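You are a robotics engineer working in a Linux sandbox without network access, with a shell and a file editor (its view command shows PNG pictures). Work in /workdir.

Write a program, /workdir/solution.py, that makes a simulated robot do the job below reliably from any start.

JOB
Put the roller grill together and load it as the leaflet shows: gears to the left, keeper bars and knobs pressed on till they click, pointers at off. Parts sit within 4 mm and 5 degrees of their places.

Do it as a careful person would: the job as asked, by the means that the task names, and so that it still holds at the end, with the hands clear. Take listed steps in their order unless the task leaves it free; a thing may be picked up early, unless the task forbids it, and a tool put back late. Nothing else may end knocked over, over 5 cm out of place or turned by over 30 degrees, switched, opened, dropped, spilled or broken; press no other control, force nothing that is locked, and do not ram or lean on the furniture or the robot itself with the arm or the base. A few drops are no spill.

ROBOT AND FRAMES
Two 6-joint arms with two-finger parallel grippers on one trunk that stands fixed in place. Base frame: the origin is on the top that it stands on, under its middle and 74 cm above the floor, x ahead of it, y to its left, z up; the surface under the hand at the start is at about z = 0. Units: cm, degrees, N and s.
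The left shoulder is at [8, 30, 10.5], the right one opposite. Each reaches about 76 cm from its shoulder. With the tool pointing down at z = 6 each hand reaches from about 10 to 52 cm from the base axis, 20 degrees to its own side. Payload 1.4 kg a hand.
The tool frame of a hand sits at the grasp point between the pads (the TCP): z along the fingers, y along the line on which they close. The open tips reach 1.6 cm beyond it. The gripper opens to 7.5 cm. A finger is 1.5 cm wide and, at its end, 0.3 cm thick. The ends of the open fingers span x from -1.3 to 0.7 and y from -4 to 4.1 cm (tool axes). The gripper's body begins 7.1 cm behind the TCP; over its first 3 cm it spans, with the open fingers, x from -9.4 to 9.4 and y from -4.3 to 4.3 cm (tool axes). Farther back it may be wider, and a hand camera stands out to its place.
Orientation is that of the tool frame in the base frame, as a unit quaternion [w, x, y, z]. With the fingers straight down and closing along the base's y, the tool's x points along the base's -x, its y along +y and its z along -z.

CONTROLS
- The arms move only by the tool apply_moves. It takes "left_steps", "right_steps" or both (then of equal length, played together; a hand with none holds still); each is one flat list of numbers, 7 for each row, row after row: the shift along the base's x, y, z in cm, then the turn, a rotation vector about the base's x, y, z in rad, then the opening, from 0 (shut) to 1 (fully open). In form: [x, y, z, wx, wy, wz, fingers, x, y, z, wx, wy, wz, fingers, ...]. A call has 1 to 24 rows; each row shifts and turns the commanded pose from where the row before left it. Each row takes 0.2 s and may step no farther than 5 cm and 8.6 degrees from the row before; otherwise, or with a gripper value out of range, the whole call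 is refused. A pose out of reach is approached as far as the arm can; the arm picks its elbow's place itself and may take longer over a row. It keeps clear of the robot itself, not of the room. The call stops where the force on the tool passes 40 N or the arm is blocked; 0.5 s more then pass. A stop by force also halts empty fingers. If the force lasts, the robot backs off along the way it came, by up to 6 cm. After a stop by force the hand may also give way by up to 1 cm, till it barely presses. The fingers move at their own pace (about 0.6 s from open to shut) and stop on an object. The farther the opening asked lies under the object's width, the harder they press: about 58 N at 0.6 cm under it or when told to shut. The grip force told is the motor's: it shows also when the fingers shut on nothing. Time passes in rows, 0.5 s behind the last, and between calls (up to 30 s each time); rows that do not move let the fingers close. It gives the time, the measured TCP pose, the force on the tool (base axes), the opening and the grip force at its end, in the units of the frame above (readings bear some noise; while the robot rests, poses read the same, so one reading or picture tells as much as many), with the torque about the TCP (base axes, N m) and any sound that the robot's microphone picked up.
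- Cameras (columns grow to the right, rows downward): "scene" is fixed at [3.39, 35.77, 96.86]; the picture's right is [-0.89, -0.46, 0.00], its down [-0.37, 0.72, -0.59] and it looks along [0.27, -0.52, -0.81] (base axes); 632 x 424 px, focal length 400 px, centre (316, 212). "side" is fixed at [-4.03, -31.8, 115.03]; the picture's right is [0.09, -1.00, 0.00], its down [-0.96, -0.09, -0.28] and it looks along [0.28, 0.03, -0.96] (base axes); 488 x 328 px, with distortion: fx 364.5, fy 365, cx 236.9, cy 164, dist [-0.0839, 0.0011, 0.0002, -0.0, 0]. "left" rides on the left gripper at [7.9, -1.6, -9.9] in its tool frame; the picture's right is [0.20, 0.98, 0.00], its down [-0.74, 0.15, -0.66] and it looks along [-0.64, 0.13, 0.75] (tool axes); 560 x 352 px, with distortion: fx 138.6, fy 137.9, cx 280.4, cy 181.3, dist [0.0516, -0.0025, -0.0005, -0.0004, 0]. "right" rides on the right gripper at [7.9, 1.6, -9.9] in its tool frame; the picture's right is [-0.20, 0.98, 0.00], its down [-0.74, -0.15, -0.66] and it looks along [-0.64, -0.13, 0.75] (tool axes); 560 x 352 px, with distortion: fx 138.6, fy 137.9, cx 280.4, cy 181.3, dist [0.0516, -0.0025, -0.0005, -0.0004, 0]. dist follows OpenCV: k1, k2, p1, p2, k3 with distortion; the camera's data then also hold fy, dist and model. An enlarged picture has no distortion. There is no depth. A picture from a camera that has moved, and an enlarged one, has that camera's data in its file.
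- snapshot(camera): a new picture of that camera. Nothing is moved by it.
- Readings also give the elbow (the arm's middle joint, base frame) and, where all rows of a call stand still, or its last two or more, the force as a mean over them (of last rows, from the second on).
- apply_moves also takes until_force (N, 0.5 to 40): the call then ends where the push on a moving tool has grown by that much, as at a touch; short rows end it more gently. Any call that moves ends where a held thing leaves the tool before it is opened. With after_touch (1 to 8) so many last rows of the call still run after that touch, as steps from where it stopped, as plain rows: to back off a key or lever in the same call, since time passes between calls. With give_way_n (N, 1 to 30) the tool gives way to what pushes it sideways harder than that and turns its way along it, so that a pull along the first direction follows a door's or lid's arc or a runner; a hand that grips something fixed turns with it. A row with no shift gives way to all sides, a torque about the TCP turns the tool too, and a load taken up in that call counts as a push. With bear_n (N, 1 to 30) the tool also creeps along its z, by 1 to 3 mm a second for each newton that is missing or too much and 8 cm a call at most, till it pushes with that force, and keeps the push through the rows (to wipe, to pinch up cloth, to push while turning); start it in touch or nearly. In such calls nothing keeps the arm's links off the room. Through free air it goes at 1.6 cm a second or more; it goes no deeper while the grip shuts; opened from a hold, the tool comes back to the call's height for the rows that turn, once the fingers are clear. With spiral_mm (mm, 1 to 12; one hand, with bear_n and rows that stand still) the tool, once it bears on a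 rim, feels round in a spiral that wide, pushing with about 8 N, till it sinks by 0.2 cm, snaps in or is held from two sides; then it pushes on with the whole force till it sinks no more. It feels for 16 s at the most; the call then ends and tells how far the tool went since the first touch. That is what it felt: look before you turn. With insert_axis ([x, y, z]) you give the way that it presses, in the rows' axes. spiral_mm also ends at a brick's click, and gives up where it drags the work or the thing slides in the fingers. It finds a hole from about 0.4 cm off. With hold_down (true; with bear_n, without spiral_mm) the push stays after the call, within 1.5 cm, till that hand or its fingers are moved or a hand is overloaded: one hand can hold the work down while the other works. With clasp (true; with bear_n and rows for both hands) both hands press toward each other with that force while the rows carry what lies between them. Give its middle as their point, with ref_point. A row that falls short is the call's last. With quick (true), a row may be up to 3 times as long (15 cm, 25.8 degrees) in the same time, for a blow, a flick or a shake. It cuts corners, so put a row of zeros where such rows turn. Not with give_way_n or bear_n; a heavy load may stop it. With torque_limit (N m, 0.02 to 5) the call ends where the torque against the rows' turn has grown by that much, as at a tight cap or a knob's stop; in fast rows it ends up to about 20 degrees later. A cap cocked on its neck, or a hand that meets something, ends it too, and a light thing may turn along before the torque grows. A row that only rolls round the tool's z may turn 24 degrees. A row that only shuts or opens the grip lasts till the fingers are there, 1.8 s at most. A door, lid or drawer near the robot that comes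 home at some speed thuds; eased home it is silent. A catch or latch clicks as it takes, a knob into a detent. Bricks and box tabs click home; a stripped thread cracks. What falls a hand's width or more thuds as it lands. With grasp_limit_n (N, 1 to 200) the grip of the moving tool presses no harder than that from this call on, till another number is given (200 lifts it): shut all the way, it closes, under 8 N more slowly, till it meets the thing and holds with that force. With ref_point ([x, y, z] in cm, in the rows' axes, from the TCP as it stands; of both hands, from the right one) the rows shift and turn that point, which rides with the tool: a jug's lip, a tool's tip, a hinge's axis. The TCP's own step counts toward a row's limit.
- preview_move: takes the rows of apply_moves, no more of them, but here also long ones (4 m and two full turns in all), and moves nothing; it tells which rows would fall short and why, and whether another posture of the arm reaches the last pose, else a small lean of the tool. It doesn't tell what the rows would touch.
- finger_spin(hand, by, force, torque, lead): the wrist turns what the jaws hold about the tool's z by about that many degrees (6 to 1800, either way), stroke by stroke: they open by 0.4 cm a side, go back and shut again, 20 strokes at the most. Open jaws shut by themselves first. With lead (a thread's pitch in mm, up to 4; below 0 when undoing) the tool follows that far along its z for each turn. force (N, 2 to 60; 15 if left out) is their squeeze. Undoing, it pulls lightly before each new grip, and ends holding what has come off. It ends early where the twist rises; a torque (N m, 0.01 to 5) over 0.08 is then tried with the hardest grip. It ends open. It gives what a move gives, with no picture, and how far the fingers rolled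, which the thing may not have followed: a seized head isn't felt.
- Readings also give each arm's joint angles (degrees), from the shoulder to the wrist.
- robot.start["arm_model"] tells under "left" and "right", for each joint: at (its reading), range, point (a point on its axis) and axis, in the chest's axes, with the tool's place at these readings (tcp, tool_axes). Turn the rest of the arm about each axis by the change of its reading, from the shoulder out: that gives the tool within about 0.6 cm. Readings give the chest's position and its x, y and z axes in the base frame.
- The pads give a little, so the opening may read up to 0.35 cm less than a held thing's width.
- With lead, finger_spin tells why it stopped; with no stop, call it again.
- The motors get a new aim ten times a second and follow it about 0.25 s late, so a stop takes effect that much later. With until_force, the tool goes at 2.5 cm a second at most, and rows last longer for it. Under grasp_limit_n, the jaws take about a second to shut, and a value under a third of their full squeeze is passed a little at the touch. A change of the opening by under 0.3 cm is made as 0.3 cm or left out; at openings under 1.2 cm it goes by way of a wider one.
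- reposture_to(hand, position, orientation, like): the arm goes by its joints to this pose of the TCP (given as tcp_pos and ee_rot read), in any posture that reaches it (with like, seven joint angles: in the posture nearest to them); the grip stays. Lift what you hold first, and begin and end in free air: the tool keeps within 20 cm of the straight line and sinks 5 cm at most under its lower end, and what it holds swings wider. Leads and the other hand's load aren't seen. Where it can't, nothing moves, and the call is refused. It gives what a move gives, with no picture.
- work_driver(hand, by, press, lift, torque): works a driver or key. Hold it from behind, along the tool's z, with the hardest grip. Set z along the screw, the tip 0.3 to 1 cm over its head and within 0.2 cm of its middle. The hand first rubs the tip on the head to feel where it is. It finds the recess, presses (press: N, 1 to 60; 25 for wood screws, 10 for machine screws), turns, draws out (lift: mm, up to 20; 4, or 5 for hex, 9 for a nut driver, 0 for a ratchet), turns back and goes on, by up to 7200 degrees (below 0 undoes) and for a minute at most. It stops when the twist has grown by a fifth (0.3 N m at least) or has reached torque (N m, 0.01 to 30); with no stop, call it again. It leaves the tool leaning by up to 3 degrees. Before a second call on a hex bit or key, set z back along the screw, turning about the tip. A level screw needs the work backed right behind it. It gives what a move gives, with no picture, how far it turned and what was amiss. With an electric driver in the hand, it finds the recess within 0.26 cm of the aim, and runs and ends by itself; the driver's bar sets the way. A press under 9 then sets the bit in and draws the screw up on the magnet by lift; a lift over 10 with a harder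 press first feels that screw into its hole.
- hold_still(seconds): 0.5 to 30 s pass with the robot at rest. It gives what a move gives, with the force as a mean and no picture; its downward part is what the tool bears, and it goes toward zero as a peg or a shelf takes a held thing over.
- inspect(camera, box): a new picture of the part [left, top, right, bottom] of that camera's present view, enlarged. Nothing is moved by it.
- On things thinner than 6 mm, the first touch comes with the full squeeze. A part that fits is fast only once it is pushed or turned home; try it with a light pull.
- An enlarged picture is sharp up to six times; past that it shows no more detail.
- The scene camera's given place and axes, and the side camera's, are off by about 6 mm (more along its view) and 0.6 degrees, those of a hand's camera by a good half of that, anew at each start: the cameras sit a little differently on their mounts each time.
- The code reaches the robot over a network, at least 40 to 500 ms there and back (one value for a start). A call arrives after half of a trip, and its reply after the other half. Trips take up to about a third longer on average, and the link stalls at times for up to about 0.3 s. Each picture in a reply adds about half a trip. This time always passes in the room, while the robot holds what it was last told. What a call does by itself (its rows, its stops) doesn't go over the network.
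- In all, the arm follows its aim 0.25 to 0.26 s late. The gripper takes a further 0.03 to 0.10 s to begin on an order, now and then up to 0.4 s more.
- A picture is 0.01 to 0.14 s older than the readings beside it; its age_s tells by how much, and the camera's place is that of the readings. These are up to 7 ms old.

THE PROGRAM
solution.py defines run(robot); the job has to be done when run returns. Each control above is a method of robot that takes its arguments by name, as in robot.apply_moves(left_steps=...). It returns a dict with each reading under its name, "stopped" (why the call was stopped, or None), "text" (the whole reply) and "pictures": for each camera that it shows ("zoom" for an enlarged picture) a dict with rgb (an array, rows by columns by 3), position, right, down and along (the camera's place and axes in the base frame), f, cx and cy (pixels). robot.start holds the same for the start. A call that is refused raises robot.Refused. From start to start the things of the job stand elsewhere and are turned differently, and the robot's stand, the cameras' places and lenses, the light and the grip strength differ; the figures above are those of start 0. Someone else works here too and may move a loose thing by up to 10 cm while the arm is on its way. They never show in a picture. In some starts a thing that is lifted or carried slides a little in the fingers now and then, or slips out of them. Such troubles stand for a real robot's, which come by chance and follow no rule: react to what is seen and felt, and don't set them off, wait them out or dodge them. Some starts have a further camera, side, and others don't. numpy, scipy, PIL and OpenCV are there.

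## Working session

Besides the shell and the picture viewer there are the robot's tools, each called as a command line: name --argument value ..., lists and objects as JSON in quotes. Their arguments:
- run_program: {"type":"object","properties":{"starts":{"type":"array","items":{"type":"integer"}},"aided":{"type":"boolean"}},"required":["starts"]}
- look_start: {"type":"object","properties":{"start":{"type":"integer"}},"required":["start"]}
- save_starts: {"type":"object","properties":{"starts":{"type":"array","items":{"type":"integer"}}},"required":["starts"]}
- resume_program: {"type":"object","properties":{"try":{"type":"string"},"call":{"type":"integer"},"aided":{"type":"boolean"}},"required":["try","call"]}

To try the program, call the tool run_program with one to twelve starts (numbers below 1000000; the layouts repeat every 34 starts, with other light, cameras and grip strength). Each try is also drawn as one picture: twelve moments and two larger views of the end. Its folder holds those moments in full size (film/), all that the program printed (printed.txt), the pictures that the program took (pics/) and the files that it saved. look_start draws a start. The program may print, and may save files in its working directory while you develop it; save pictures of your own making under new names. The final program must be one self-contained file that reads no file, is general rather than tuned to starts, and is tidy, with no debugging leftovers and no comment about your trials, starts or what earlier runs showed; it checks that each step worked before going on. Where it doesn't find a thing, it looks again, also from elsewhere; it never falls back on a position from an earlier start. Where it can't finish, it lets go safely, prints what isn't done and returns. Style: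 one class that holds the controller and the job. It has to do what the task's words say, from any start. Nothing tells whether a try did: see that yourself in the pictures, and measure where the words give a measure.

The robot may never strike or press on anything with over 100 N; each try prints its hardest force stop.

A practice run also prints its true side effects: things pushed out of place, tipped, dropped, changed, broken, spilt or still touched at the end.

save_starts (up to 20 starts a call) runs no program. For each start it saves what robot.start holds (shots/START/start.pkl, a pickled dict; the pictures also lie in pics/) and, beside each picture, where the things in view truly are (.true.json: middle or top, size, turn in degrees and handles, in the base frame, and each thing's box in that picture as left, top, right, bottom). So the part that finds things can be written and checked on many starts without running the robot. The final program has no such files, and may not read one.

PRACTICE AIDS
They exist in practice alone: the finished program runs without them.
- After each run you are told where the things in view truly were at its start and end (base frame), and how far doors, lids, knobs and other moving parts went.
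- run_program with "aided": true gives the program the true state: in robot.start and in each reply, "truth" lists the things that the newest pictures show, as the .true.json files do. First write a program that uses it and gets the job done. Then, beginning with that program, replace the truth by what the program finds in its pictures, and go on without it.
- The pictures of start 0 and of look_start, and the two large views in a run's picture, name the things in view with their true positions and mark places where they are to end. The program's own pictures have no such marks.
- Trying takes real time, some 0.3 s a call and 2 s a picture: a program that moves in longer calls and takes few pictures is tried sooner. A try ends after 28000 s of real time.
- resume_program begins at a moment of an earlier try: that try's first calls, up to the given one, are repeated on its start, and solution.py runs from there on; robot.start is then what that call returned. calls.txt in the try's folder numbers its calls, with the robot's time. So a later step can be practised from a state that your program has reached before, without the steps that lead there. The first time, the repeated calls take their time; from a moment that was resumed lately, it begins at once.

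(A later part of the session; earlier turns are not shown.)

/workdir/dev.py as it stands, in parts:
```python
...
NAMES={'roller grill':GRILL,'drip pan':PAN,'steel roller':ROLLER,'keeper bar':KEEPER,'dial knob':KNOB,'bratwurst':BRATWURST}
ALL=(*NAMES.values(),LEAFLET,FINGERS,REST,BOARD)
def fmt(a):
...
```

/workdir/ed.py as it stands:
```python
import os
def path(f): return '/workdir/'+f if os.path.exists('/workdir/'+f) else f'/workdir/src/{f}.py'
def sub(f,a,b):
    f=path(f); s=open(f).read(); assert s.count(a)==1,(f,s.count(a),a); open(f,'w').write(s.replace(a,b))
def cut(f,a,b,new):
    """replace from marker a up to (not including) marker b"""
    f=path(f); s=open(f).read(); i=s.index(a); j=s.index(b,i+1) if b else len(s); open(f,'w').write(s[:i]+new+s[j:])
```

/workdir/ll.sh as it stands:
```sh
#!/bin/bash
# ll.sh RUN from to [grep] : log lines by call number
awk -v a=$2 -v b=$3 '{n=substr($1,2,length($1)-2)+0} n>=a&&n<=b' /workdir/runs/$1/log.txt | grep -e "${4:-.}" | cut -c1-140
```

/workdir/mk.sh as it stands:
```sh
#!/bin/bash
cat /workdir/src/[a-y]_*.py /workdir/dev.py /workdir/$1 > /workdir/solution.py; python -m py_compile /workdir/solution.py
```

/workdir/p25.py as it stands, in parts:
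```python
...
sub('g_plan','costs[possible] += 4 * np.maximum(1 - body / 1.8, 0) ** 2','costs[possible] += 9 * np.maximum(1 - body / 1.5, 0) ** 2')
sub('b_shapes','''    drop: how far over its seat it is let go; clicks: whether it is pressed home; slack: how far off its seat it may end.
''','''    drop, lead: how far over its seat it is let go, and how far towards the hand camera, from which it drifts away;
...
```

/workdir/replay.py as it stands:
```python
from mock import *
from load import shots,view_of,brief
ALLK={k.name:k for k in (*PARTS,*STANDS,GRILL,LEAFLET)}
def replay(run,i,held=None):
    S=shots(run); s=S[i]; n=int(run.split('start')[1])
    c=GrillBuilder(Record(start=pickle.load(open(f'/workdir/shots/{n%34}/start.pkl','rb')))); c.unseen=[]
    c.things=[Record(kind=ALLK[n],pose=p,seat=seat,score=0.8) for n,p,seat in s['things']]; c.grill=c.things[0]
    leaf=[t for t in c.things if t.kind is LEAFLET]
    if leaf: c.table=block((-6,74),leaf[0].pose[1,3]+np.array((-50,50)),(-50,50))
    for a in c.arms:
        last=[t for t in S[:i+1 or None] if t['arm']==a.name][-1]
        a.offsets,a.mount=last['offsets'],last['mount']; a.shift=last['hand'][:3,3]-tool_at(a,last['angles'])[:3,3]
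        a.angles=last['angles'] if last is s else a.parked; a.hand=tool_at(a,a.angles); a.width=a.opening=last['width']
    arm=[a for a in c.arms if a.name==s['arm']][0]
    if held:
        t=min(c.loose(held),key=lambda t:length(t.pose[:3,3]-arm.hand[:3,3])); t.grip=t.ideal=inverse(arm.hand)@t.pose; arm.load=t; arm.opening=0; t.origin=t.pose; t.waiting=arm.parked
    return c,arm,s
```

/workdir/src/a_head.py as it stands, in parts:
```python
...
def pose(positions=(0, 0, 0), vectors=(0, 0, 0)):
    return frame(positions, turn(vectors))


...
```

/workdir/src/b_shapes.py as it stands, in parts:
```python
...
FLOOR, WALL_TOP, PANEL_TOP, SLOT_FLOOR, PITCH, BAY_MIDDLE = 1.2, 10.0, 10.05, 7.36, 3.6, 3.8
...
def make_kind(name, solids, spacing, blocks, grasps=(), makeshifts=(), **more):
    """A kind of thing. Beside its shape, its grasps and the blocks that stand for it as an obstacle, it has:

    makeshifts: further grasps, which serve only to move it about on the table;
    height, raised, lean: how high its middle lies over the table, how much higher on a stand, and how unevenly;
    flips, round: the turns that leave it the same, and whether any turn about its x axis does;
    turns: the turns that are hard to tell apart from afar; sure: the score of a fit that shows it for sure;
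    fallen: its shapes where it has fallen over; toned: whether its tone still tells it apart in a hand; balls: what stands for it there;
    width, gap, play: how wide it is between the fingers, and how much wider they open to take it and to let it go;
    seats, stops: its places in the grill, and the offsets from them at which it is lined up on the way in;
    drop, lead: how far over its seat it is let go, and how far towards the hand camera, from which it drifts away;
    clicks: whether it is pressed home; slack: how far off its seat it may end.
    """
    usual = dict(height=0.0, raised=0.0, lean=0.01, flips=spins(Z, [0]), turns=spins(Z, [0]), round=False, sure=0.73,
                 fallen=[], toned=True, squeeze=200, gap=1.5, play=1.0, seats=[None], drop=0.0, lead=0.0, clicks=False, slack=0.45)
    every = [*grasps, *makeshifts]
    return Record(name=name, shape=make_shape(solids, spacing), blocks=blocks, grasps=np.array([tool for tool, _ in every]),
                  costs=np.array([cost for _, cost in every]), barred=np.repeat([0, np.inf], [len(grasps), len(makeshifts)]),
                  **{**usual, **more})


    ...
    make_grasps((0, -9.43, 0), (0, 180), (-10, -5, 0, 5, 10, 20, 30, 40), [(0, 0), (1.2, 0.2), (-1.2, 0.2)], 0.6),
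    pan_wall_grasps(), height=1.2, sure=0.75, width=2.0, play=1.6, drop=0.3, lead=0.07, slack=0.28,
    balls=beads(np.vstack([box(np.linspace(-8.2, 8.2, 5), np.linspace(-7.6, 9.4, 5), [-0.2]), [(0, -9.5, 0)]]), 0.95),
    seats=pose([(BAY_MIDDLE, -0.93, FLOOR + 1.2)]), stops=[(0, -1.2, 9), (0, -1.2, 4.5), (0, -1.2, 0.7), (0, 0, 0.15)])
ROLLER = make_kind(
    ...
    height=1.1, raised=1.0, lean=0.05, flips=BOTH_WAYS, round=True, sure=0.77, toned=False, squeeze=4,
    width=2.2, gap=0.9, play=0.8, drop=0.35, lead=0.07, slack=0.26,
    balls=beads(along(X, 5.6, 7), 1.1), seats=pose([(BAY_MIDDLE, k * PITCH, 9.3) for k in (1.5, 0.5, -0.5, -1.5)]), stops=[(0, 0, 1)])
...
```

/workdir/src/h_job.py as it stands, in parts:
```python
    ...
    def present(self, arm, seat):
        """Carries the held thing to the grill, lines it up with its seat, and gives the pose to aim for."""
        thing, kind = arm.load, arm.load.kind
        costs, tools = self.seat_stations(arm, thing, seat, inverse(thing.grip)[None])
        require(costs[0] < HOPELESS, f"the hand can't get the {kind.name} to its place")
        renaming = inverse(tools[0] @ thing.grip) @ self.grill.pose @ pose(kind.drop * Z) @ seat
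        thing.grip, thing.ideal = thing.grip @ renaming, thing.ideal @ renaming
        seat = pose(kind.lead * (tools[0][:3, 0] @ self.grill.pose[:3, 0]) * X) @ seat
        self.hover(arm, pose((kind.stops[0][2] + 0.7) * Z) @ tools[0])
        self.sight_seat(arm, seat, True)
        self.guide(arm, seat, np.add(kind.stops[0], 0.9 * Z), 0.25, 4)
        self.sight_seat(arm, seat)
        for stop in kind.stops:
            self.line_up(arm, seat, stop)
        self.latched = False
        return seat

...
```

```bash
cd /workdir && for r in runs/053_*; do echo -n "${r: -3}: "; awk '/PLAN drip/{a=$5} / seat \[/{s=$3" "$4} /CHECK drip/{printf "%s seat %s] check %s %s | ", a,s,$5,$6}' $r/log.txt; echo; done
```

```text
397: right seat [-0.34 -0.09] check [-0.23 -0.1 | 
398: right seat [-0.03 0.01] check [-0.09 -0.01 | 
399: right seat [-0 -0.04] check [0.07 -0.07 | 
402: right seat [-0.03 -0.07] check [-0.1 0.01 | 
406: right seat [-0.04 -0.04] check [-0.18 -0.04 | 
407: right seat [-0.07 -0.04] check [-0.28 0.03 | 
408: right seat [-0.05 0.03] check [0.05 0.35 | right seat [-0.05 0.03] check [-0.15 0.03 | 
409: right seat [0.11 -0.02] check [-0.01 0.09 | 
410: right seat [-0.03 0.04] check [-0.07 -0.01 | 
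411: right seat [0.05 0.04] check [-0.22 0.18 | 
412: right seat [-0.07 0.09] check [-0.09 0.06 | 
413: right seat [0.02 0.07] check [-0.21 0.17 | 
```

```bash
cd /workdir && cat > p29.py <<'E'
from ed import *
sub('b_shapes','''    drop, lead: how far over its seat it is let go, and how far towards the hand camera, from which it drifts away;''','''    drop: how far over its seat it is let go; lead: how far it is aimed towards the hand camera and the back, against its drift;''')
sub('b_shapes','drop=0.0, lead=0.0,','drop=0.0, lead=(0, 0),')
sub('b_shapes','drop=0.3, lead=0.07, slack=0.28','drop=0.3, lead=(0.05, -0.06), slack=0.29')
sub('b_shapes','(BAY_MIDDLE, -0.93, FLOOR + 1.2)','(BAY_MIDDLE, -0.88, FLOOR + 1.2)')
sub('b_shapes','drop=0.35, lead=0.07, slack=0.26','drop=0.35, lead=(0.07, 0), slack=0.26')
sub('h_job','''pose(kind.lead * (tools[0][:3, 0] @ self.grill.pose[:3, 0]) * X) @ seat''','''pose((kind.lead[0] * tools[0][:3, 0] @ self.grill.pose[:3, 0], kind.lead[1], 0)) @ seat''')
E
python p29.py; python mock.py 10 | cut -c1-200; ./mk.sh x0.py
```

```text
10 dr: R1 | ro: L1 L1 L1 L1 L2 | ke: R2 R0 | kn: L3 L14>L0 | br: R2 R2 R2 R2 21s
```

run_program --starts '[440,441,442,443,444,445,446,447,448,449,450,451]'

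```text
start 440: the program ran to its end; ended at 1049 s after 695 calls; force stops 0; side effects: none; picture: runs/055_start440/film.png
truly, at the start (base frame, cm): roller grill middle [38.3, -19.8, 5.6], turned -84.0 degrees; drip pan middle [31.6, -46.8, 1.2], turned -90.0 degrees; steel roller middle [15.9, 2.6, 1.4], turned -45.0 degrees; steel roller middle [29.7, 10.1, 2.7], turned -81.0 degrees; steel roller middle [34.4, 10.8, 2.7], turned -81.0 degrees; steel roller middle [39.2, 11.6, 2.7], turned -81.0 degrees; steel roller middle [43.9, 12.3, 2.7], turned -81.0 degrees; bratwurst middle [51.3, -43.1, 2.1], turned 3.0 degrees; bratwurst middle [65.2, -48.9, 1.1], turned -99.0 degrees; bratwurst middle [51.8, -51.9, 2.1], turned 3.0 degrees; bratwurst middle [52.0, -61.6, 1.5], turned -113.0 degrees; keeper bar middle [32.7, -61.9, 0.7], turned -90.0 degrees; dial knob middle [54.6, 8.4, 1.0], turned 161.0 degrees; keeper bar middle [27.8, -68.4, 0.7], turned 76.0 degrees; dial knob middle [59.1, 16.5, 1.0], turned -54.0 degrees; roller rest middle [34.4, 10.8, 1.4], turned -81.0 degrees
truly, at the end (base frame, cm): roller grill middle [38.3, -19.8, 5.6], turned -84.0 degrees; drip pan middle [37.9, -23.5, 2.4], turned -84.0 degrees; steel roller middle [45.9, -22.9, 7.8], turned -84.0 degrees; steel roller middle [42.2, -23.3, 7.8], turned -84.0 degrees; steel roller middle [38.6, -23.6, 7.8], turned -84.0 degrees; steel roller middle [35.1, -23.9, 7.8], turned -84.0 degrees; steel roller middle [31.5, -24.3, 7.8], turned -84.0 degrees; bratwurst middle [44.1, -23.1, 9.3], turned 96.0 degrees; bratwurst middle [33.3, -24.1, 9.4], turned -84.0 degrees; bratwurst middle [40.5, -23.4, 9.3], turned 96.0 degrees; bratwurst middle [36.9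, -23.7, 9.4], turned 96.0 degrees; keeper bar middle [37.6, -13.3, 10.7], turned -85.0 degrees; dial knob middle [33.0, -9.3, 11.0], turned -84.0 degrees; keeper bar middle [39.7, -33.8, 10.7], turned 96.0 degrees; dial knob middle [42.6, -8.3, 11.0], turned -85.0 degrees; sausage board middle [51.7, -49.7, 1.1], turned 3.0 degrees

start 441: the program ran to its end; ended at 1193 s after 789 calls; force stops 0; side effects: none; picture: runs/055_start441/film.png
truly, at the start (base frame, cm): roller grill middle [34.4, -7.7, 5.6], turned -89.0 degrees; drip pan middle [24.9, -36.3, 1.2], turned -86.0 degrees; steel roller middle [26.0, 22.6, 2.7], turned -80.0 degrees; steel roller middle [30.7, 23.4, 2.7], turned -80.0 degrees; steel roller middle [35.4, 24.3, 2.7], turned -80.0 degrees; steel roller middle [40.1, 25.1, 2.7], turned -80.0 degrees; steel roller middle [44.9, 25.9, 2.7], turned -80.0 degrees; bratwurst middle [51.9, -33.1, 2.1], turned 13.0 degrees; bratwurst middle [54.1, -55.2, 1.1], turned 12.0 degrees; bratwurst middle [54.0, -41.6, 2.1], turned 13.0 degrees; bratwurst middle [33.7, -62.8, 1.1], turned 143.0 degrees; keeper bar middle [32.1, -49.6, 0.7], turned -89.0 degrees; dial knob middle [57.1, 20.1, 1.0], turned 152.0 degrees; keeper bar middle [25.9, -54.1, 0.7], turned -87.0 degrees; dial knob middle [58.4, 36.0, 1.0], turned -163.0 degrees; roller rest middle [35.4, 24.3, 1.4], turned -80.0 degrees
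truly, at the end (base frame, cm): roller grill middle [34.4, -7.7, 5.6], turned -89.0 degrees; drip pan middle [33.7, -11.6, 2.4], turned -89.0 degrees; steel roller middle [38.1, -11.4, 7.8], turned -89.0 degrees; steel roller middle [34.5, -11.6, 7.8], turned -89.0 degrees; steel roller middle [41.7, -11.4, 7.8], turned -89.0 degrees; steel roller middle [30.9, -11.6, 7.8], turned -89.0 degrees; steel roller middle [27.2, -11.5, 7.8], turned -89.0 degrees; bratwurst middle [32.7, -11.4, 9.4], turned 91.0 degrees; bratwurst middle [29.1, -11.5, 9.3], turned 91.0 degrees; bratwurst middle [36.3, -11.5, 9.4], turned 91.0 degrees; bratwurst middle [39.9, -11.5, 9.4], turned -89.0 degrees; keeper bar middle [34.3, -1.2, 10.7], turned -89.0 degrees; dial knob middle [30.0, 3.3, 11.0], turned -88.0 degrees; keeper bar middle [34.7, -21.8, 10.7], turned -89.0 degrees; dial knob middle [39.6, 3.4, 11.0], turned -89.0 degrees; roller rest middle [35.4, 24.3, 1.4], turned -80.0 degrees

start 442: the program ran to its end; ended at 1003 s after 708 calls; force stops 0; side effects: none; picture: runs/055_start442/film.png
truly, at the start (base frame, cm): roller grill middle [33.8, -18.8, 5.6], turned -89.0 degrees; drip pan middle [32.6, -47.3, 1.2], turned -86.0 degrees; steel roller middle [14.6, 8.5, 2.7], turned -78.0 degrees; steel roller middle [19.3, 9.5, 2.7], turned -78.0 degrees; steel roller middle [23.9, 10.6, 2.7], turned -78.0 degrees; steel roller middle [28.6, 11.6, 2.7], turned -78.0 degrees; steel roller middle [33.3, 12.6, 2.7], turned -78.0 degrees; bratwurst middle [57.6, -45.5, 2.1], turned 13.0 degrees; bratwurst middle [61.0, -57.0, 1.7], turned 120.0 degrees; bratwurst middle [33.0, -74.8, 1.1], turned -20.0 degrees; bratwurst middle [54.2, -69.1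, 1.1], turned 164.0 degrees; keeper bar middle [32.7, -60.9, 0.7], turned -88.0 degrees; dial knob middle [47.7, 14.5, 1.0], turned -149.0 degrees; keeper bar middle [31.1, -66.6, 0.7], turned -91.0 degrees; dial knob middle [55.9, 18.4, 1.0], turned -140.0 degrees; roller rest middle [23.9, 10.6, 1.4], turned -78.0 degrees
truly, at the end (base frame, cm): roller grill middle [33.8, -18.8, 5.6], turned -89.0 degrees; drip pan middle [32.8, -22.5, 2.4], turned -89.0 degrees; steel roller middle [37.4, -22.4, 7.8], turned -89.0 degrees; steel roller middle [41.1, -22.4, 7.8], turned -89.0 degrees; steel roller middle [33.9, -22.5, 7.8], turned -89.0 degrees; steel roller middle [30.2, -22.6, 7.8], turned -89.0 degrees; steel roller middle [26.6, -22.6, 7.8], turned -89.0 degrees; bratwurst middle [35.6, -22.6, 9.4], turned 91.0 degrees; bratwurst middle [28.4, -22.5, 9.4], turned -89.0 degrees; bratwurst middle [39.3, -22.6, 9.3], turned 91.0 degrees; bratwurst middle [32.0, -22.6, 9.3], turned -89.0 degrees; keeper bar middle [33.6, -12.3, 10.7], turned -89.0 degrees; dial knob middle [39.0, -7.7, 11.0], turned -88.0 degrees; keeper bar middle [34.0, -32.9, 10.7], turned -89.0 degrees; dial knob middle [29.4, -7.9, 11.0], turned -89.0 degrees

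start 443: the program ran to its end; ended at 1180 s after 746 calls; force stops 0; side effects: none; picture: runs/055_start443/film.png
truly, at the start (base frame, cm): roller grill middle [34.4, 1.0, 5.6], turned -96.0 degrees; drip pan middle [33.0, -26.1, 1.2], turned -87.0 degrees; steel roller middle [22.0, 38.0, 1.4], turned 76.0 degrees; steel roller middle [31.1, 32.4, 2.7], turned -88.0 degrees; steel roller middle [35.9, 32.6, 2.7], turned -88.0 degrees; steel roller middle [40.7, 32.8, 2.7], turned -88.0 degrees; steel roller middle [45.5, 33.0, 2.7], turned -88.0 degrees; bratwurst middle [53.9, -22.4, 2.1], turned -5.0 degrees; bratwurst middle [53.5, -26.8, 2.1], turned -5.0 degrees; bratwurst middle [54.3, -46.6, 1.1], turned 179.0 degrees; bratwurst middle [27.0, -51.9, 1.1], turned -22.0 degrees; keeper bar middle [33.6, -39.9, 0.7], turned -93.0 degrees; dial knob middle [55.8, 35.0, 1.0], turned -147.0 degrees; keeper bar middle [32.5, -44.4, 0.7], turned -90.0 degrees; dial knob middle [63.5, 35.8, 1.0], turned 92.0 degrees; roller rest middle [35.9, 32.6, 1.4], turned -88.0 degrees
truly, at the end (base frame, cm): roller grill middle [34.4, 1.0, 5.6], turned -96.0 degrees; drip pan middle [33.2, -2.7, 2.4], turned -96.0 degrees; steel roller middle [41.2, -3.7, 7.8], turned -96.0 degrees; steel roller middle [34.0, -2.9, 7.8], turned -96.0 degrees; steel roller middle [37.6, -3.3, 7.8], turned -96.0 degrees; steel roller middle [30.3, -2.5, 7.8], turned -96.0 degrees; steel roller middle [26.8, -2.0, 7.8], turned -96.0 degrees; bratwurst middle [32.2, -2.5, 9.3], turned 84.0 degrees; bratwurst middle [35.8, -3.0, 9.4], turned 84.0 degrees; bratwurst middle [28.6, -2.2, 9.4], turned -96.0 degrees; bratwurst middle [39.4, -3.5, 9.4], turned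 84.0 degrees; keeper bar middle [32.8, -13.0, 10.7], turned -96.0 degrees; dial knob middle [41.0, 11.4, 11.0], turned -96.0 degrees; keeper bar middle [35.1, 7.5, 10.7], turned 84.0 degrees; dial knob middle [31.5, 12.4, 11.0], turned -95.0 degrees; roller rest middle [35.9, 32.6, 1.4], turned -88.0 degrees

start 444: the program ran to its end; ended at 1260 s after 802 calls; force stops 0; side effects: none; picture: runs/055_start444/film.png
truly, at the start (base frame, cm): roller grill middle [37.1, 0.0, 5.6], turned -95.0 degrees; drip pan middle [27.0, -28.1, 1.2], turned -90.0 degrees; steel roller middle [25.5, 33.8, 2.7], turned -89.0 degrees; steel roller middle [30.3, 33.8, 2.7], turned -89.0 degrees; steel roller middle [35.1, 33.9, 2.7], turned -89.0 degrees; steel roller middle [39.9, 33.9, 2.7], turned -89.0 degrees; steel roller middle [44.7, 34.0, 2.7], turned -89.0 degrees; bratwurst middle [52.4, -25.1, 2.1], turned -4.0 degrees; bratwurst middle [65.0, -28.0, 1.1], turned -77.0 degrees; bratwurst middle [52.1, -47.8, 1.1], turned -142.0 degrees; bratwurst middle [51.4, -38.2, 2.1], turned -4.0 degrees; keeper bar middle [32.5, -39.8, 0.7], turned -90.0 degrees; dial knob middle [54.4, 42.0, 1.0], turned -93.0 degrees; keeper bar middle [33.1, -51.1, 0.7], turned -58.0 degrees; dial knob middle [62.8, 39.5, 1.0], turned -157.0 degrees; roller rest middle [35.1, 33.9, 1.4], turned -89.0 degrees
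truly, at the end (base frame, cm): roller grill middle [37.1, 0.0, 5.6], turned -95.0 degrees; drip pan middle [36.1, -3.7, 2.4], turned -95.0 degrees; steel roller middle [33.2, -3.6, 7.8], turned -95.0 degrees; steel roller middle [36.8, -3.7, 7.8], turned -95.0 degrees; steel roller middle [44.0, -4.6, 7.8], turned -95.0 degrees; steel roller middle [40.4, -4.1, 7.8], turned -95.0 degrees; steel roller middle [29.6, -3.3, 7.8], turned -95.0 degrees; bratwurst middle [38.6, -4.1, 9.3], turned 85.0 degrees; bratwurst middle [31.4, -3.4, 9.3], turned -95.0 degrees; bratwurst middle [35.0, -3.6, 9.4], turned -95.0 degrees; bratwurst middle [42.2, -4.4, 9.4], turned 85.0 degrees; keeper bar middle [36.0, -14.1, 10.7], turned -95.0 degrees; dial knob middle [43.4, 10.5, 11.0], turned -94.0 degrees; keeper bar middle [37.6, 6.5, 10.7], turned -95.0 degrees; dial knob middle [33.8, 11.3, 11.0], turned -95.0 degrees; roller rest middle [35.0, 33.9, 1.4], turned -89.0 degrees

start 445: the program ran to its end; ended at 1039 s after 740 calls; force stops 0; side effects: none; picture: runs/055_start445/film.png
truly, at the start (base frame, cm): roller grill middle [35.7, -18.5, 5.6], turned -91.0 degrees; drip pan middle [18.7, -46.8, 1.2], turned -90.0 degrees; steel roller middle [17.0, 5.0, 1.4], turned 100.0 degrees; steel roller middle [31.2, 13.4, 2.7], turned -81.0 degrees; steel roller middle [36.0, 14.2, 2.7], turned -81.0 degrees; steel roller middle [40.7, 14.9, 2.7], turned -81.0 degrees; steel roller middle [45.5, 15.7, 2.7], turned -81.0 degrees; bratwurst middle [61.9, -42.3, 1.6], turned -179.0 degrees; bratwurst middle [55.0, -67.4, 1.1], turned -41.0 degrees; bratwurst middle [51.5, -51.0, 2.1], turned -3.0 degrees; bratwurst middle [51.3, -55.4, 2.1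], turned -3.0 degrees; keeper bar middle [32.3, -62.8, 0.7], turned -92.0 degrees; dial knob middle [55.4, 10.3, 1.0], turned -98.0 degrees; keeper bar middle [29.8, -71.9, 0.7], turned -119.0 degrees; dial knob middle [64.7, 13.9, 1.0], turned -76.0 degrees; roller rest middle [36.0, 14.2, 1.4], turned -81.0 degrees
truly, at the end (base frame, cm): roller grill middle [35.7, -18.5, 5.6], turned -91.0 degrees; drip pan middle [34.7, -22.2, 2.4], turned -91.0 degrees; steel roller middle [42.9, -22.5, 7.8], turned -91.0 degrees; steel roller middle [39.3, -22.2, 7.8], turned -91.0 degrees; steel roller middle [35.7, -22.1, 7.8], turned -91.0 degrees; steel roller middle [32.1, -22.0, 7.8], turned -91.0 degrees; steel roller middle [28.4, -22.1, 7.8], turned -91.0 degrees; bratwurst middle [33.9, -22.2, 9.4], turned -91.0 degrees; bratwurst middle [30.2, -22.0, 9.3], turned 89.0 degrees; bratwurst middle [41.1, -22.5, 9.4], turned 89.0 degrees; bratwurst middle [37.5, -22.3, 9.4], turned 89.0 degrees; keeper bar middle [35.8, -12.0, 10.7], turned -91.0 degrees; dial knob middle [41.3, -7.6, 11.0], turned -90.0 degrees; keeper bar middle [35.5, -32.6, 10.7], turned -91.0 degrees; dial knob middle [31.7, -7.4, 11.0], turned -91.0 degrees; sausage board middle [51.6, -48.8, 1.1], turned -3.0 degrees

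start 446: the program ran to its end; ended at 1474 s after 945 calls; force stops 0; side effects: none; picture: runs/055_start446/film.png
truly, at the start (base frame, cm): roller grill middle [37.2, -4.1, 5.6], turned -98.0 degrees; drip pan middle [25.2, -32.5, 1.2], turned -94.0 degrees; steel roller middle [26.2, 25.5, 2.7], turned -74.0 degrees; steel roller middle [30.9, 26.8, 2.7], turned -74.0 degrees; steel roller middle [35.5, 28.0, 2.7], turned -74.0 degrees; steel roller middle [40.1, 29.3, 2.7], turned -74.0 degrees; steel roller middle [44.7, 30.6, 2.7], turned -74.0 degrees; bratwurst middle [53.7, -30.5, 2.1], turned -3.0 degrees; bratwurst middle [60.2, -52.0, 1.1], turned 47.0 degrees; bratwurst middle [53.2, -39.3, 2.1], turned -3.0 degrees; bratwurst middle [48.3, -48.1, 1.5], turned 113.0 degrees; keeper bar middle [28.2, -45.7, 0.7], turned -88.0 degrees; dial knob middle [53.8, 32.8, 1.0], turned -141.0 degrees; keeper bar middle [32.1, -52.7, 0.7], turned -90.0 degrees; dial knob middle [55.6, 43.7, 1.0], turned 45.0 degrees; roller rest middle [35.5, 28.0, 1.4], turned -74.0 degrees
truly, at the end (base frame, cm): roller grill middle [37.2, -4.1, 5.6], turned -98.0 degrees; drip pan middle [35.9, -7.7, 2.4], turned -98.0 degrees; steel roller middle [43.8, -8.9, 7.8], turned -98.0 degrees; steel roller middle [29.5, -6.9, 7.8], turned -98.0 degrees; steel roller middle [40.2, -8.2, 7.8], turned -98.0 degrees; steel roller middle [36.6, -7.8, 7.8], turned -98.0 degrees; steel roller middle [33.1, -7.3, 7.8], turned -98.0 degrees; bratwurst middle [41.9, -8.8, 9.3], turned 82.0 degrees; bratwurst middle [31.3, -6.9, 9.3], turned 82.0 degrees; bratwurst middle [34.9, -7.6, 9.4], turned 82.0 degrees; bratwurst middle [38.4, -8.1, 9.4], turned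 -98.0 degrees; keeper bar middle [35.2, -18.0, 10.7], turned -98.0 degrees; dial knob middle [44.1, 6.1, 11.0], turned -98.0 degrees; keeper bar middle [38.1, 2.4, 10.7], turned -98.0 degrees; dial knob middle [34.6, 7.4, 11.0], turned -97.0 degrees; roller rest middle [35.5, 28.0, 1.4], turned -75.0 degrees

start 447: the program ran to its end; ended at 1214 s after 745 calls; force stops 0; side effects: none; picture: runs/055_start447/film.png
truly, at the start (base frame, cm): roller grill middle [39.2, -9.4, 5.6], turned -92.0 degrees; drip pan middle [29.0, -37.4, 1.2], turned -97.0 degrees; steel roller middle [13.3, 15.1, 1.4], turned 101.0 degrees; steel roller middle [29.2, 20.3, 2.7], turned -73.0 degrees; steel roller middle [33.8, 21.6, 2.7], turned -73.0 degrees; steel roller middle [38.4, 23.0, 2.7], turned -73.0 degrees; steel roller middle [43.0, 24.4, 2.7], turned -73.0 degrees; bratwurst middle [51.9, -32.1, 2.1], turned 1.0 degrees; bratwurst middle [52.0, -36.5, 2.1], turned 1.0 degrees; bratwurst middle [52.1, -40.9, 2.1], turned 1.0 degrees; bratwurst middle [65.5, -48.1, 1.1], turned -56.0 degrees; keeper bar middle [32.3, -51.5, 0.7], turned -91.0 degrees; dial knob middle [56.3, 20.0, 1.0], turned -71.0 degrees; keeper bar middle [21.3, -59.4, 0.7], turned 66.0 degrees; dial knob middle [62.3, 29.8, 1.0], turned 73.0 degrees; roller rest middle [33.8, 21.6, 1.4], turned -73.0 degrees
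truly, at the end (base frame, cm): roller grill middle [39.2, -9.4, 5.6], turned -92.0 degrees; drip pan middle [38.2, -13.1, 2.4], turned -92.0 degrees; steel roller middle [31.9, -13.0, 7.8], turned -92.0 degrees; steel roller middle [46.3, -13.4, 7.8], turned -92.0 degrees; steel roller middle [42.7, -13.2, 7.8], turned -92.0 degrees; steel roller middle [39.0, -13.3, 7.8], turned -92.0 degrees; steel roller middle [35.4, -13.1, 7.8], turned -92.0 degrees; bratwurst middle [40.9, -13.1, 9.3], turned 88.0 degrees; bratwurst middle [37.2, -13.2, 9.3], turned 88.0 degrees; bratwurst middle [44.5, -13.5, 9.3], turned 88.0 degrees; bratwurst middle [33.6, -13.0, 9.4], turned -92.0 degrees; keeper bar middle [38.8, -23.5, 10.7], turned -92.0 degrees; dial knob middle [44.9, 1.5, 11.0], turned -92.0 degrees; keeper bar middle [39.3, -2.9, 10.7], turned 88.0 degrees; dial knob middle [35.3, 1.7, 11.0], turned -91.0 degrees; sausage board middle [52.0, -38.8, 1.1], turned 1.0 degrees

start 448: the program ran to its end; ended at 1049 s after 716 calls; force stops 0; side effects: none; picture: runs/055_start448/film.png
truly, at the start (base frame, cm): roller grill middle [39.6, -10.5, 5.6], turned -89.0 degrees; drip pan middle [31.6, -36.8, 1.2], turned -90.0 degrees; steel roller middle [8.0, 11.9, 1.4], turned 171.0 degrees; steel roller middle [23.1, 19.1, 2.7], turned -93.0 degrees; steel roller middle [27.9, 18.9, 2.7], turned -93.0 degrees; steel roller middle [32.7, 18.7, 2.7], turned -93.0 degrees; steel roller middle [37.5, 18.4, 2.7], turned -93.0 degrees; bratwurst middle [50.9, -33.2, 2.1], turned 10.0 degrees; bratwurst middle [51.7, -37.5, 2.1], turned 10.0 degrees; bratwurst middle [65.9, -46.8, 1.1], turned -60.0 degrees; bratwurst middle [45.0, -59.4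, 1.1], turned 121.0 degrees; keeper bar middle [32.5, -49.8, 0.7], turned -90.0 degrees; dial knob middle [51.1, 18.4, 1.0], turned -73.0 degrees; keeper bar middle [26.9, -57.6, 0.7], turned -85.0 degrees; dial knob middle [56.6, 24.6, 1.0], turned -56.0 degrees; roller rest middle [27.9, 18.9, 1.4], turned -93.0 degrees
truly, at the end (base frame, cm): roller grill middle [39.6, -10.5, 5.6], turned -89.0 degrees; drip pan middle [39.0, -14.4, 2.4], turned -89.0 degrees; steel roller middle [46.9, -14.2, 7.8], turned -89.0 degrees; steel roller middle [43.3, -14.2, 7.8], turned -89.0 degrees; steel roller middle [39.7, -14.3, 7.8], turned -89.0 degrees; steel roller middle [36.1, -14.3, 7.8], turned -89.0 degrees; steel roller middle [32.4, -14.4, 7.8], turned -89.0 degrees; bratwurst middle [45.1, -14.3, 9.4], turned 91.0 degrees; bratwurst middle [41.5, -14.3, 9.4], turned 91.0 degrees; bratwurst middle [34.2, -14.3, 9.3], turned 91.0 degrees; bratwurst middle [37.9, -14.3, 9.4], turned -89.0 degrees; keeper bar middle [39.5, -4.0, 10.7], turned -89.0 degrees; dial knob middle [44.8, 0.6, 11.0], turned -89.0 degrees; keeper bar middle [39.8, -24.6, 10.7], turned -90.0 degrees; dial knob middle [35.2, 0.4, 11.0], turned -89.0 degrees; sausage board middle [52.1, -39.6, 1.1], turned 10.0 degrees

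start 449: the program ran to its end; ended at 1083 s after 560 calls; force stops 0; side effects: grill keeper is still touched; picture: runs/055_start449/film.png
truly, at the start (base frame, cm): roller grill middle [35.2, 2.3, 5.6], turned -91.0 degrees; drip pan middle [25.2, -26.8, 1.2], turned -90.0 degrees; steel roller middle [19.0, 37.1, 2.7], turned -114.0 degrees; steel roller middle [23.4, 35.2, 2.7], turned -114.0 degrees; steel roller middle [27.8, 33.3, 2.7], turned -114.0 degrees; steel roller middle [32.2, 31.3, 2.7], turned -114.0 degrees; steel roller middle [36.6, 29.4, 2.7], turned -114.0 degrees; bratwurst middle [46.6, -25.3, 2.1], turned -3.0 degrees; bratwurst middle [51.1, -43.5, 1.4], turned -31.0 degrees; bratwurst middle [46.1, -34.1, 2.1], turned -3.0 degrees; bratwurst middle [59.7, -28.6, 1.1], turned -93.0 degrees; keeper bar middle [27.5, -39.8, 0.7], turned -90.0 degrees; dial knob middle [54.5, 31.4, 1.0], turned -99.0 degrees; keeper bar middle [28.7, -51.1, 0.7], turned 142.0 degrees; dial knob middle [60.4, 39.9, 1.0], turned 69.0 degrees; sausage board middle [46.2, -31.9, 1.1], turned -3.0 degrees
truly, at the end (base frame, cm): roller grill middle [35.2, 2.3, 5.6], turned -91.0 degrees; drip pan middle [34.2, -1.5, 2.4], turned -91.0 degrees; steel roller middle [27.9, -1.4, 7.8], turned -91.0 degrees; steel roller middle [31.5, -1.5, 7.8], turned -91.0 degrees; steel roller middle [35.1, -1.5, 7.8], turned -91.0 degrees; steel roller middle [42.3, -1.5, 7.8], turned -91.0 degrees; steel roller middle [38.7, -1.5, 7.8], turned -91.0 degrees; bratwurst middle [46.6, -25.3, 2.1], turned -3.0 degrees; bratwurst middle [51.1, -43.5, 1.4], turned -31.0 degrees; bratwurst middle [46.1, -34.1, 2.1], turned -3.0 degrees; bratwurst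 middle [59.7, -28.6, 1.1], turned -93.0 degrees; keeper bar middle [26.4, -22.0, 8.2], turned -73.0 degrees; dial knob middle [54.5, 31.4, 1.0], turned -99.0 degrees; keeper bar middle [35.3, 8.8, 10.7], turned -91.0 degrees; dial knob middle [60.4, 39.9, 1.0], turned 69.0 degrees; sausage board middle [46.2, -31.9, 1.1], turned -3.0 degrees
CRASH

start 450: the program ran to its end; ended at 1219 s after 795 calls; force stops 0; side effects: none; picture: runs/055_start450/film.png
truly, at the start (base frame, cm): roller grill middle [29.4, -5.8, 5.6], turned 172.0 degrees; drip pan middle [21.9, -33.1, 1.2], turned -178.0 degrees; steel roller middle [19.5, 21.2, 2.7], turned -94.0 degrees; steel roller middle [24.3, 20.8, 2.7], turned -94.0 degrees; steel roller middle [29.1, 20.5, 2.7], turned -94.0 degrees; steel roller middle [33.9, 20.2, 2.7], turned -94.0 degrees; steel roller middle [38.6, 19.8, 2.7], turned -94.0 degrees; bratwurst middle [64.4, -27.5, 1.1], turned -8.0 degrees; bratwurst middle [53.7, -39.5, 2.1], turned -2.0 degrees; bratwurst middle [58.6, -59.0, 1.1], turned -175.0 degrees; bratwurst middle [53.4, -48.3, 2.1], turned -2.0 degrees; keeper bar middle [17.3, -47.2, 0.7], turned 90.0 degrees; dial knob middle [52.1, 29.4, 1.0], turned 39.0 degrees; keeper bar middle [30.3, -58.5, 0.7], turned -114.0 degrees; dial knob middle [59.7, 25.4, 1.0], turned 81.0 degrees; roller rest middle [29.1, 20.5, 1.4], turned -94.0 degrees
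truly, at the end (base frame, cm): roller grill middle [29.4, -5.8, 5.6], turned 172.0 degrees; drip pan middle [25.8, -4.4, 2.4], turned 172.0 degrees; steel roller middle [24.7, -12.4, 7.8], turned 172.0 degrees; steel roller middle [26.8, 1.9, 7.8], turned 172.0 degrees; steel roller middle [26.3, -1.7, 7.8], turned 172.0 degrees; steel roller middle [25.7, -5.2, 7.8], turned 172.0 degrees; steel roller middle [25.2, -8.8, 7.8], turned 172.0 degrees; bratwurst middle [26.6, 0.1, 9.3], turned -8.0 degrees; bratwurst middle [24.8, -10.5, 9.3], turned -8.0 degrees; bratwurst middle [25.8, -3.4, 9.4], turned 172.0 degrees; bratwurst middle [25.2, -7.0, 9.4], turned -8.0 degrees; keeper bar middle [15.5, -3.7, 10.7], turned 171.0 degrees; dial knob middle [39.5, -12.7, 11.0], turned 172.0 degrees; keeper bar middle [35.8, -6.7, 10.7], turned -8.0 degrees; dial knob middle [40.9, -3.2, 11.0], turned 170.0 degrees; roller rest middle [29.1, 20.5, 1.4], turned -94.0 degrees

start 451: the program ran to its end; ended at 2891 s after 1970 calls; force stops 0; side effects: none; picture: runs/055_start451/film.png
truly, at the start (base frame, cm): roller grill middle [34.6, -3.8, 5.6], turned -98.0 degrees; drip pan middle [29.7, -32.3, 1.2], turned -89.0 degrees; steel roller middle [15.0, 29.6, 1.4], turned -98.0 degrees; steel roller middle [28.2, 25.9, 2.7], turned -94.0 degrees; steel roller middle [33.0, 25.5, 2.7], turned -94.0 degrees; steel roller middle [37.8, 25.2, 2.7], turned -94.0 degrees; steel roller middle [42.5, 24.8, 2.7], turned -94.0 degrees; bratwurst middle [49.4, -28.7, 2.1], turned 9.0 degrees; bratwurst middle [50.6, -55.3, 1.1], turned 165.0 degrees; bratwurst middle [50.7, -37.4, 2.1], turned 9.0 degrees; bratwurst middle [54.9, -48.4, 1.1],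 turned -153.0 degrees; keeper bar middle [29.5, -46.2, 0.7], turned -84.0 degrees; dial knob middle [54.1, 31.8, 1.0], turned -117.0 degrees; keeper bar middle [8.5, -52.6, 0.7], turned 54.0 degrees; dial knob middle [60.7, 38.3, 1.0], turned -22.0 degrees; roller rest middle [33.0, 25.5, 1.4], turned -94.0 degrees
truly, at the end (base frame, cm): roller grill middle [34.6, -3.8, 5.6], turned -98.0 degrees; drip pan middle [33.3, -7.5, 2.4], turned -98.0 degrees; steel roller middle [27.0, -6.5, 7.8], turned -98.0 degrees; steel roller middle [37.7, -8.2, 7.8], turned -98.0 degrees; steel roller middle [41.3, -8.6, 7.8], turned -98.0 degrees; steel roller middle [34.1, -7.6, 7.8], turned -98.0 degrees; steel roller middle [30.6, -7.1, 7.8], turned -98.0 degrees; bratwurst middle [35.9, -7.9, 9.3], turned 82.0 degrees; bratwurst middle [28.8, -6.7, 9.4], turned -98.0 degrees; bratwurst middle [39.5, -8.2, 9.4], turned 82.0 degrees; bratwurst middle [32.3, -7.3, 9.4], turned -98.0 degrees; keeper bar middle [35.5, 2.7, 10.7], turned -98.0 degrees; dial knob middle [41.5, 6.4, 11.0], turned -98.0 degrees; keeper bar middle [32.7, -17.8, 10.7], turned 82.0 degrees; dial knob middle [32.0, 7.7, 11.0], turned -97.0 degrees; roller rest middle [32.5, 25.7, 1.4], turned -95.0 degrees
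```

```bash
cd /workdir; tail -45 runs/055_start449/log.txt | cut -c1-170; grep -h "SETBACK\|STOP\|GIVEUP\|NOTALL\|REVIEW " runs/055_start451/log.txt | cut -c1-130 | head -50
```

```text
  File "solution.py", line 1719, in fill_seats
    failures = sum(self.install(kind, seat) for seat in self.vacant(kind))
  File "solution.py", line 1719, in <genexpr>
    failures = sum(self.install(kind, seat) for seat in self.vacant(kind))
                   ~~~~~~~~~~~~^^^^^^^^^^^^
  File "solution.py", line 1702, in install
    if self.attempt(self.bring, kind, seat):
       ~~~~~~~~~~~~^^^^^^^^^^^^^^^^^^^^^^^^
  File "solution.py", line 1779, in attempt
    ok=super().attempt(step,*a)
  File "solution.py", line 773, in attempt
    step(*arguments)
    ~~~~^^^^^^^^^^^^
  File "solution.py", line 1669, in bring
    arm = self.fetch(kind, seat)
  File "solution.py", line 1489, in fetch
    self.tip_over(plan.arm)
    ~~~~~~~~~~~~~^^^^^^^^^^
  File "solution.py", line 1538, in tip_over
    self.lay_aside(arm)
    ~~~~~~~~~~~~~~^^^^^
  File "solution.py", line 1521, in lay_aside
    self.attempt(self.lay_down, arm, spots[index][0])
    ~~~~~~~~~~~~^^^^^^^^^^^^^^^^^^^^^^^^^^^^^^^^^^^^^
  File "solution.py", line 1779, in attempt
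    ok=super().attempt(step,*a)
  File "solution.py", line 773, in attempt
    step(*arguments)
    ~~~~^^^^^^^^^^^^
  File "solution.py", line 1507, in lay_down
    self.attempt(self.sight_load, arm, self.picture(arm, bounds(kind, thing.pose, 1.5)))
    ~~~~~~~~~~~~^^^^^^^^^^^^^^^^^^^^^^^^^^^^^^^^^^^^^^^^^^^^^^^^^^^^^^^^^^^^^^^^^^^^^^^^
  File "solution.py", line 1779, in attempt
    ok=super().attempt(step,*a)
  File "solution.py", line 773, in attempt
    step(*arguments)
    ~~~~^^^^^^^^^^^^
  File "solution.py", line 1319, in sight_load
    found = self.best_fit(view, shape, arm.hand @ guess, doubt, self.screens(thing), 8 if scale >= 1 else 2)
  File "solution.py", line 1797, in best_fit
    if not self.quiet: say(f' v{view.id} {name[:6]} {r.score:.2f}/{r.share:.2f}',brief(inverse(guess)@r.pose))
                                          ~~~~^^^^
TypeError: 'NoneType' object is not subscriptable

[560] END 1082.00 cpu 113.98
[303] SETBACK in mount : the drip pan can't be lined up @ mount present line_up
[433] SETBACK in mount : the drip pan can't be lined up @ mount present line_up
[590] SETBACK in mount : the drip pan can't be lined up @ mount present line_up
[597] SETBACK in bring : the drip pan can't be lined up @ mount mount present line_up
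[763] SETBACK in mount : the drip pan can't be lined up @ mount present line_up
[941] SETBACK in mount : the drip pan can't be lined up @ mount present line_up
[1098] SETBACK in mount : the drip pan can't be lined up @ mount present line_up
[1105] SETBACK in bring : the drip pan can't be lined up @ mount mount present line_up
[1125] NOTALLOWED
[1229] REVIEW drip pan
[1402] SETBACK in bring : the roller isn't where it was seen @ fetch approach sight_loose sight_loose
[1462] SETBACK in bring : the roller isn't where it was seen @ fetch approach sight_loose sight_loose
[1602] REVIEW roller
```

```bash
cd /workdir && sed -i 's/^ALL=(\*NAMES.values(),LEAFLET,FINGERS,REST,BOARD)/ALL=(*NAMES.values(),LEAFLET,FINGERS,REST,BOARD,KEEPER_ON_EDGE)/' dev.py; grep -n "PLAN keeper\|SETBACK" runs/055_start449/log.txt | cut -c1-150; ./ll.sh 055_start449 490 560 | grep -v "^ \|^Trace" | cut -c1-150 | tail -50
```

```text
215:[301] SETBACK in bring : the roller isn't where it was seen @ fetch approach sight_loose sight_loose
398:[495] PLAN keeper bar right 1.99 [28.2 -51.7 0.2 142]
400:[502] PLAN keeper bar right 1.98 [27.8 -51.5 0.6 142]
442:[540] PLAN keeper bar right 0.21 [26.8 -40.1 0.6 90]
444:[545] PLAN keeper bar right 0.45 [26.8 -39.2 1.2 87]
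[510]   steer 1/0.3 [0.02 -0.21 0.17 2 -1.4 0] z 2.23 F [1 1 1] lag [-0.2 0.9 0.6 -1 -1.3 0.9] q [-30 14 24 56 -32 100]
[511]   steer 1/0.15 [0.02 -0.12 0.08 0.3 -0.2 -0.3] z 1.72 F [3 -1 -0] lag [-0.3 -1.8 0.9 -1.3 1.1 -0.6]
[512]   fingers 0.00 -> 1.52 52.90
[514]  v107 keeper 0.76/0.55 [-0 0.15 0.17 1 -0.3 0.3]
[514] MOUNT
[518]  v108 keeper 0.77/0.54 [-0.03 0.02 -0.02 0 -0.1 0.5]
[518]  v108 keeper 0.77/0.55 [-0.01 0.03 -0.06 -0.1 -0 0.4]
[518]  v108 grill 0.79/0.61 [-0.39 0.01 0.03 0.1 -0 0.2]
[518]  seat [0.63 -0.48 5.79 2 4.1 0.2]
[519]   steer 1/0.25 [0.1 0.09 -0.05 -0.2 0 0.2] z 14.04 F [-2 -4 -3] lag [-0.1 2 -2.6 1.6 0.6 -0.5]
[520]  v109 keeper 0.76/0.54 [-0.02 0.01 -0.01 -0 0 0.4]
[520]  v109 keeper 0.76/0.54 [-0.02 0.02 -0.01 0 0 0.5]
[520]  v109 grill 0.76/0.45 [0.25 0.24 0 0 -0.1 -0.1]
[520]  seat [-0.13 -0.15 2.2 -0.2 0.2 0.3]
[521]   steer 1/0.13 [-0.05 -0.05 0.09 -0.2 -0.4 -0.2] z 13.70 F [-2 -5 -4] lag [-0.2 1.6 -2 1 -1.3 0.6]
[525]   steer 4/0.09 [-0.09 -0.04 -0.03 0.3 0.5 -0] z 13.13 F [-0 0 0] lag [-0.3 2 -0.5 1.6 0.7 0.6] q [62 35 -32 69 -27 60]
[526]  v110 keeper 0.77/0.54 [-0.03 0.01 0.01 0.2 0.3 0.5]
[526]  v110 keeper 0.77/0.54 [-0.04 0.01 0.03 0.3 0.3 0.6]
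[526]  v110 grill 0.78/0.44 [-0.06 -0.03 -0.02 -0.1 0 -0.1]
[526]  seat [-0.05 -0.03 1.35 0.5 0.8 0.1]
[528]   steer 2/0.13 [-0.1 0.06 -0.05 0.3 -0 0.3] z 12.41 F [-1 0 1] lag [-0.3 1.8 -0.6 -1 0.9 -0.5] q [62 36 -32 68 -27 60]
[529]   steer 1/0.15 [0.03 0.02 -0.02 -0.3 -0.8 -0.1] z 11.79 F [-1 -2 4] lag [-0.2 2 -0.7 1.5 0.8 0.7]
[530]   bear 8 True z 11.63 F [1 1 11]
[531] TEXT heard: snap
[531]   bear 13 True z 11.40 F [1 2 17]
[532]   bear 0 True z 11.84 F [0 -1 0]
[533] TEXT heard: pop
[533]   fingers 2.60 -> 2.60 0.00
[534]   fingers 0.00 -> 1.52 53.10
[535] TEXT heard: snap
[535]   bear 8 True z 11.50 F [-1 -1 10]
[536]   bear 0 True z 11.85 F [1 2 3]
[537]   fingers 2.60 -> 2.62 0.10
[538]   fingers 2.60 -> 2.62 0.00
[540]  v111 grill 0.77/0.59 [-0.21 -0.13 -0.03 0.2 0.1 0.2]
[540]  v111 keeper 0.71/0.67 [-0.04 -0.08 0.07 -0.3 -0 0.1]
[540] CHECK keeper bar [-0.04 -0.08 0.07 -0.3 -0 0.1]
[540] PLAN keeper bar right 0.21 [26.8 -40.1 0.6 90]
[545]  v112 first [0.85, 0.83] [0.98 -0.03 0.61 0 0 -2.2]
[545] PLAN keeper bar right 0.45 [26.8 -39.2 1.2 87]
[549]  v113 first [0.68, 0.83] [0.08 -0.19 0.06 0 0 0.8]
[550]   steer 1/0.4 [0.05 -0.22 0.03 0.3 -0.3 0.7] z 5.91 F [1 -2 1] lag [1.2 0.9 0.8 -1 -1 0.9]
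[551]  v114 keeper 0.67/1.00 [-0.11 0.1 -0.62 -0.6 1 -0.5]
[551]  v114 keeper 0.83/0.97 [-0.01 0.11 -0.12 0.3 0.6 -0.4]
[552]   steer 1/0.2 [0.1 0.08 0.03 -0.1 0.1 -0.2] z 4.04 F [-0 -2 1] lag [0.9 0.9 0.7 -1.2 1.2 1.1]
[553]   steer 1/0.3 [-0.01 -0.06 -0.11 0.2 -0 -0.2] z 3.03 F [0 -1 1] lag [0.9 1 0.9 -1.4 -1 1.1] q [-22 -3 39 50 1 -20]
[555]   steer 2/0.15 [0.08 0.03 0.06 -0.2 1.7 0.1] z 2.26 F [1 -1 -0] lag [0.7 -1.7 0.8 -1.5 -1 0.9]
[556]   fingers 0.00 -> 1.32 53.40
[560] Traceback (most recent call last):
[560] END 1082.00 cpu 113.98
```

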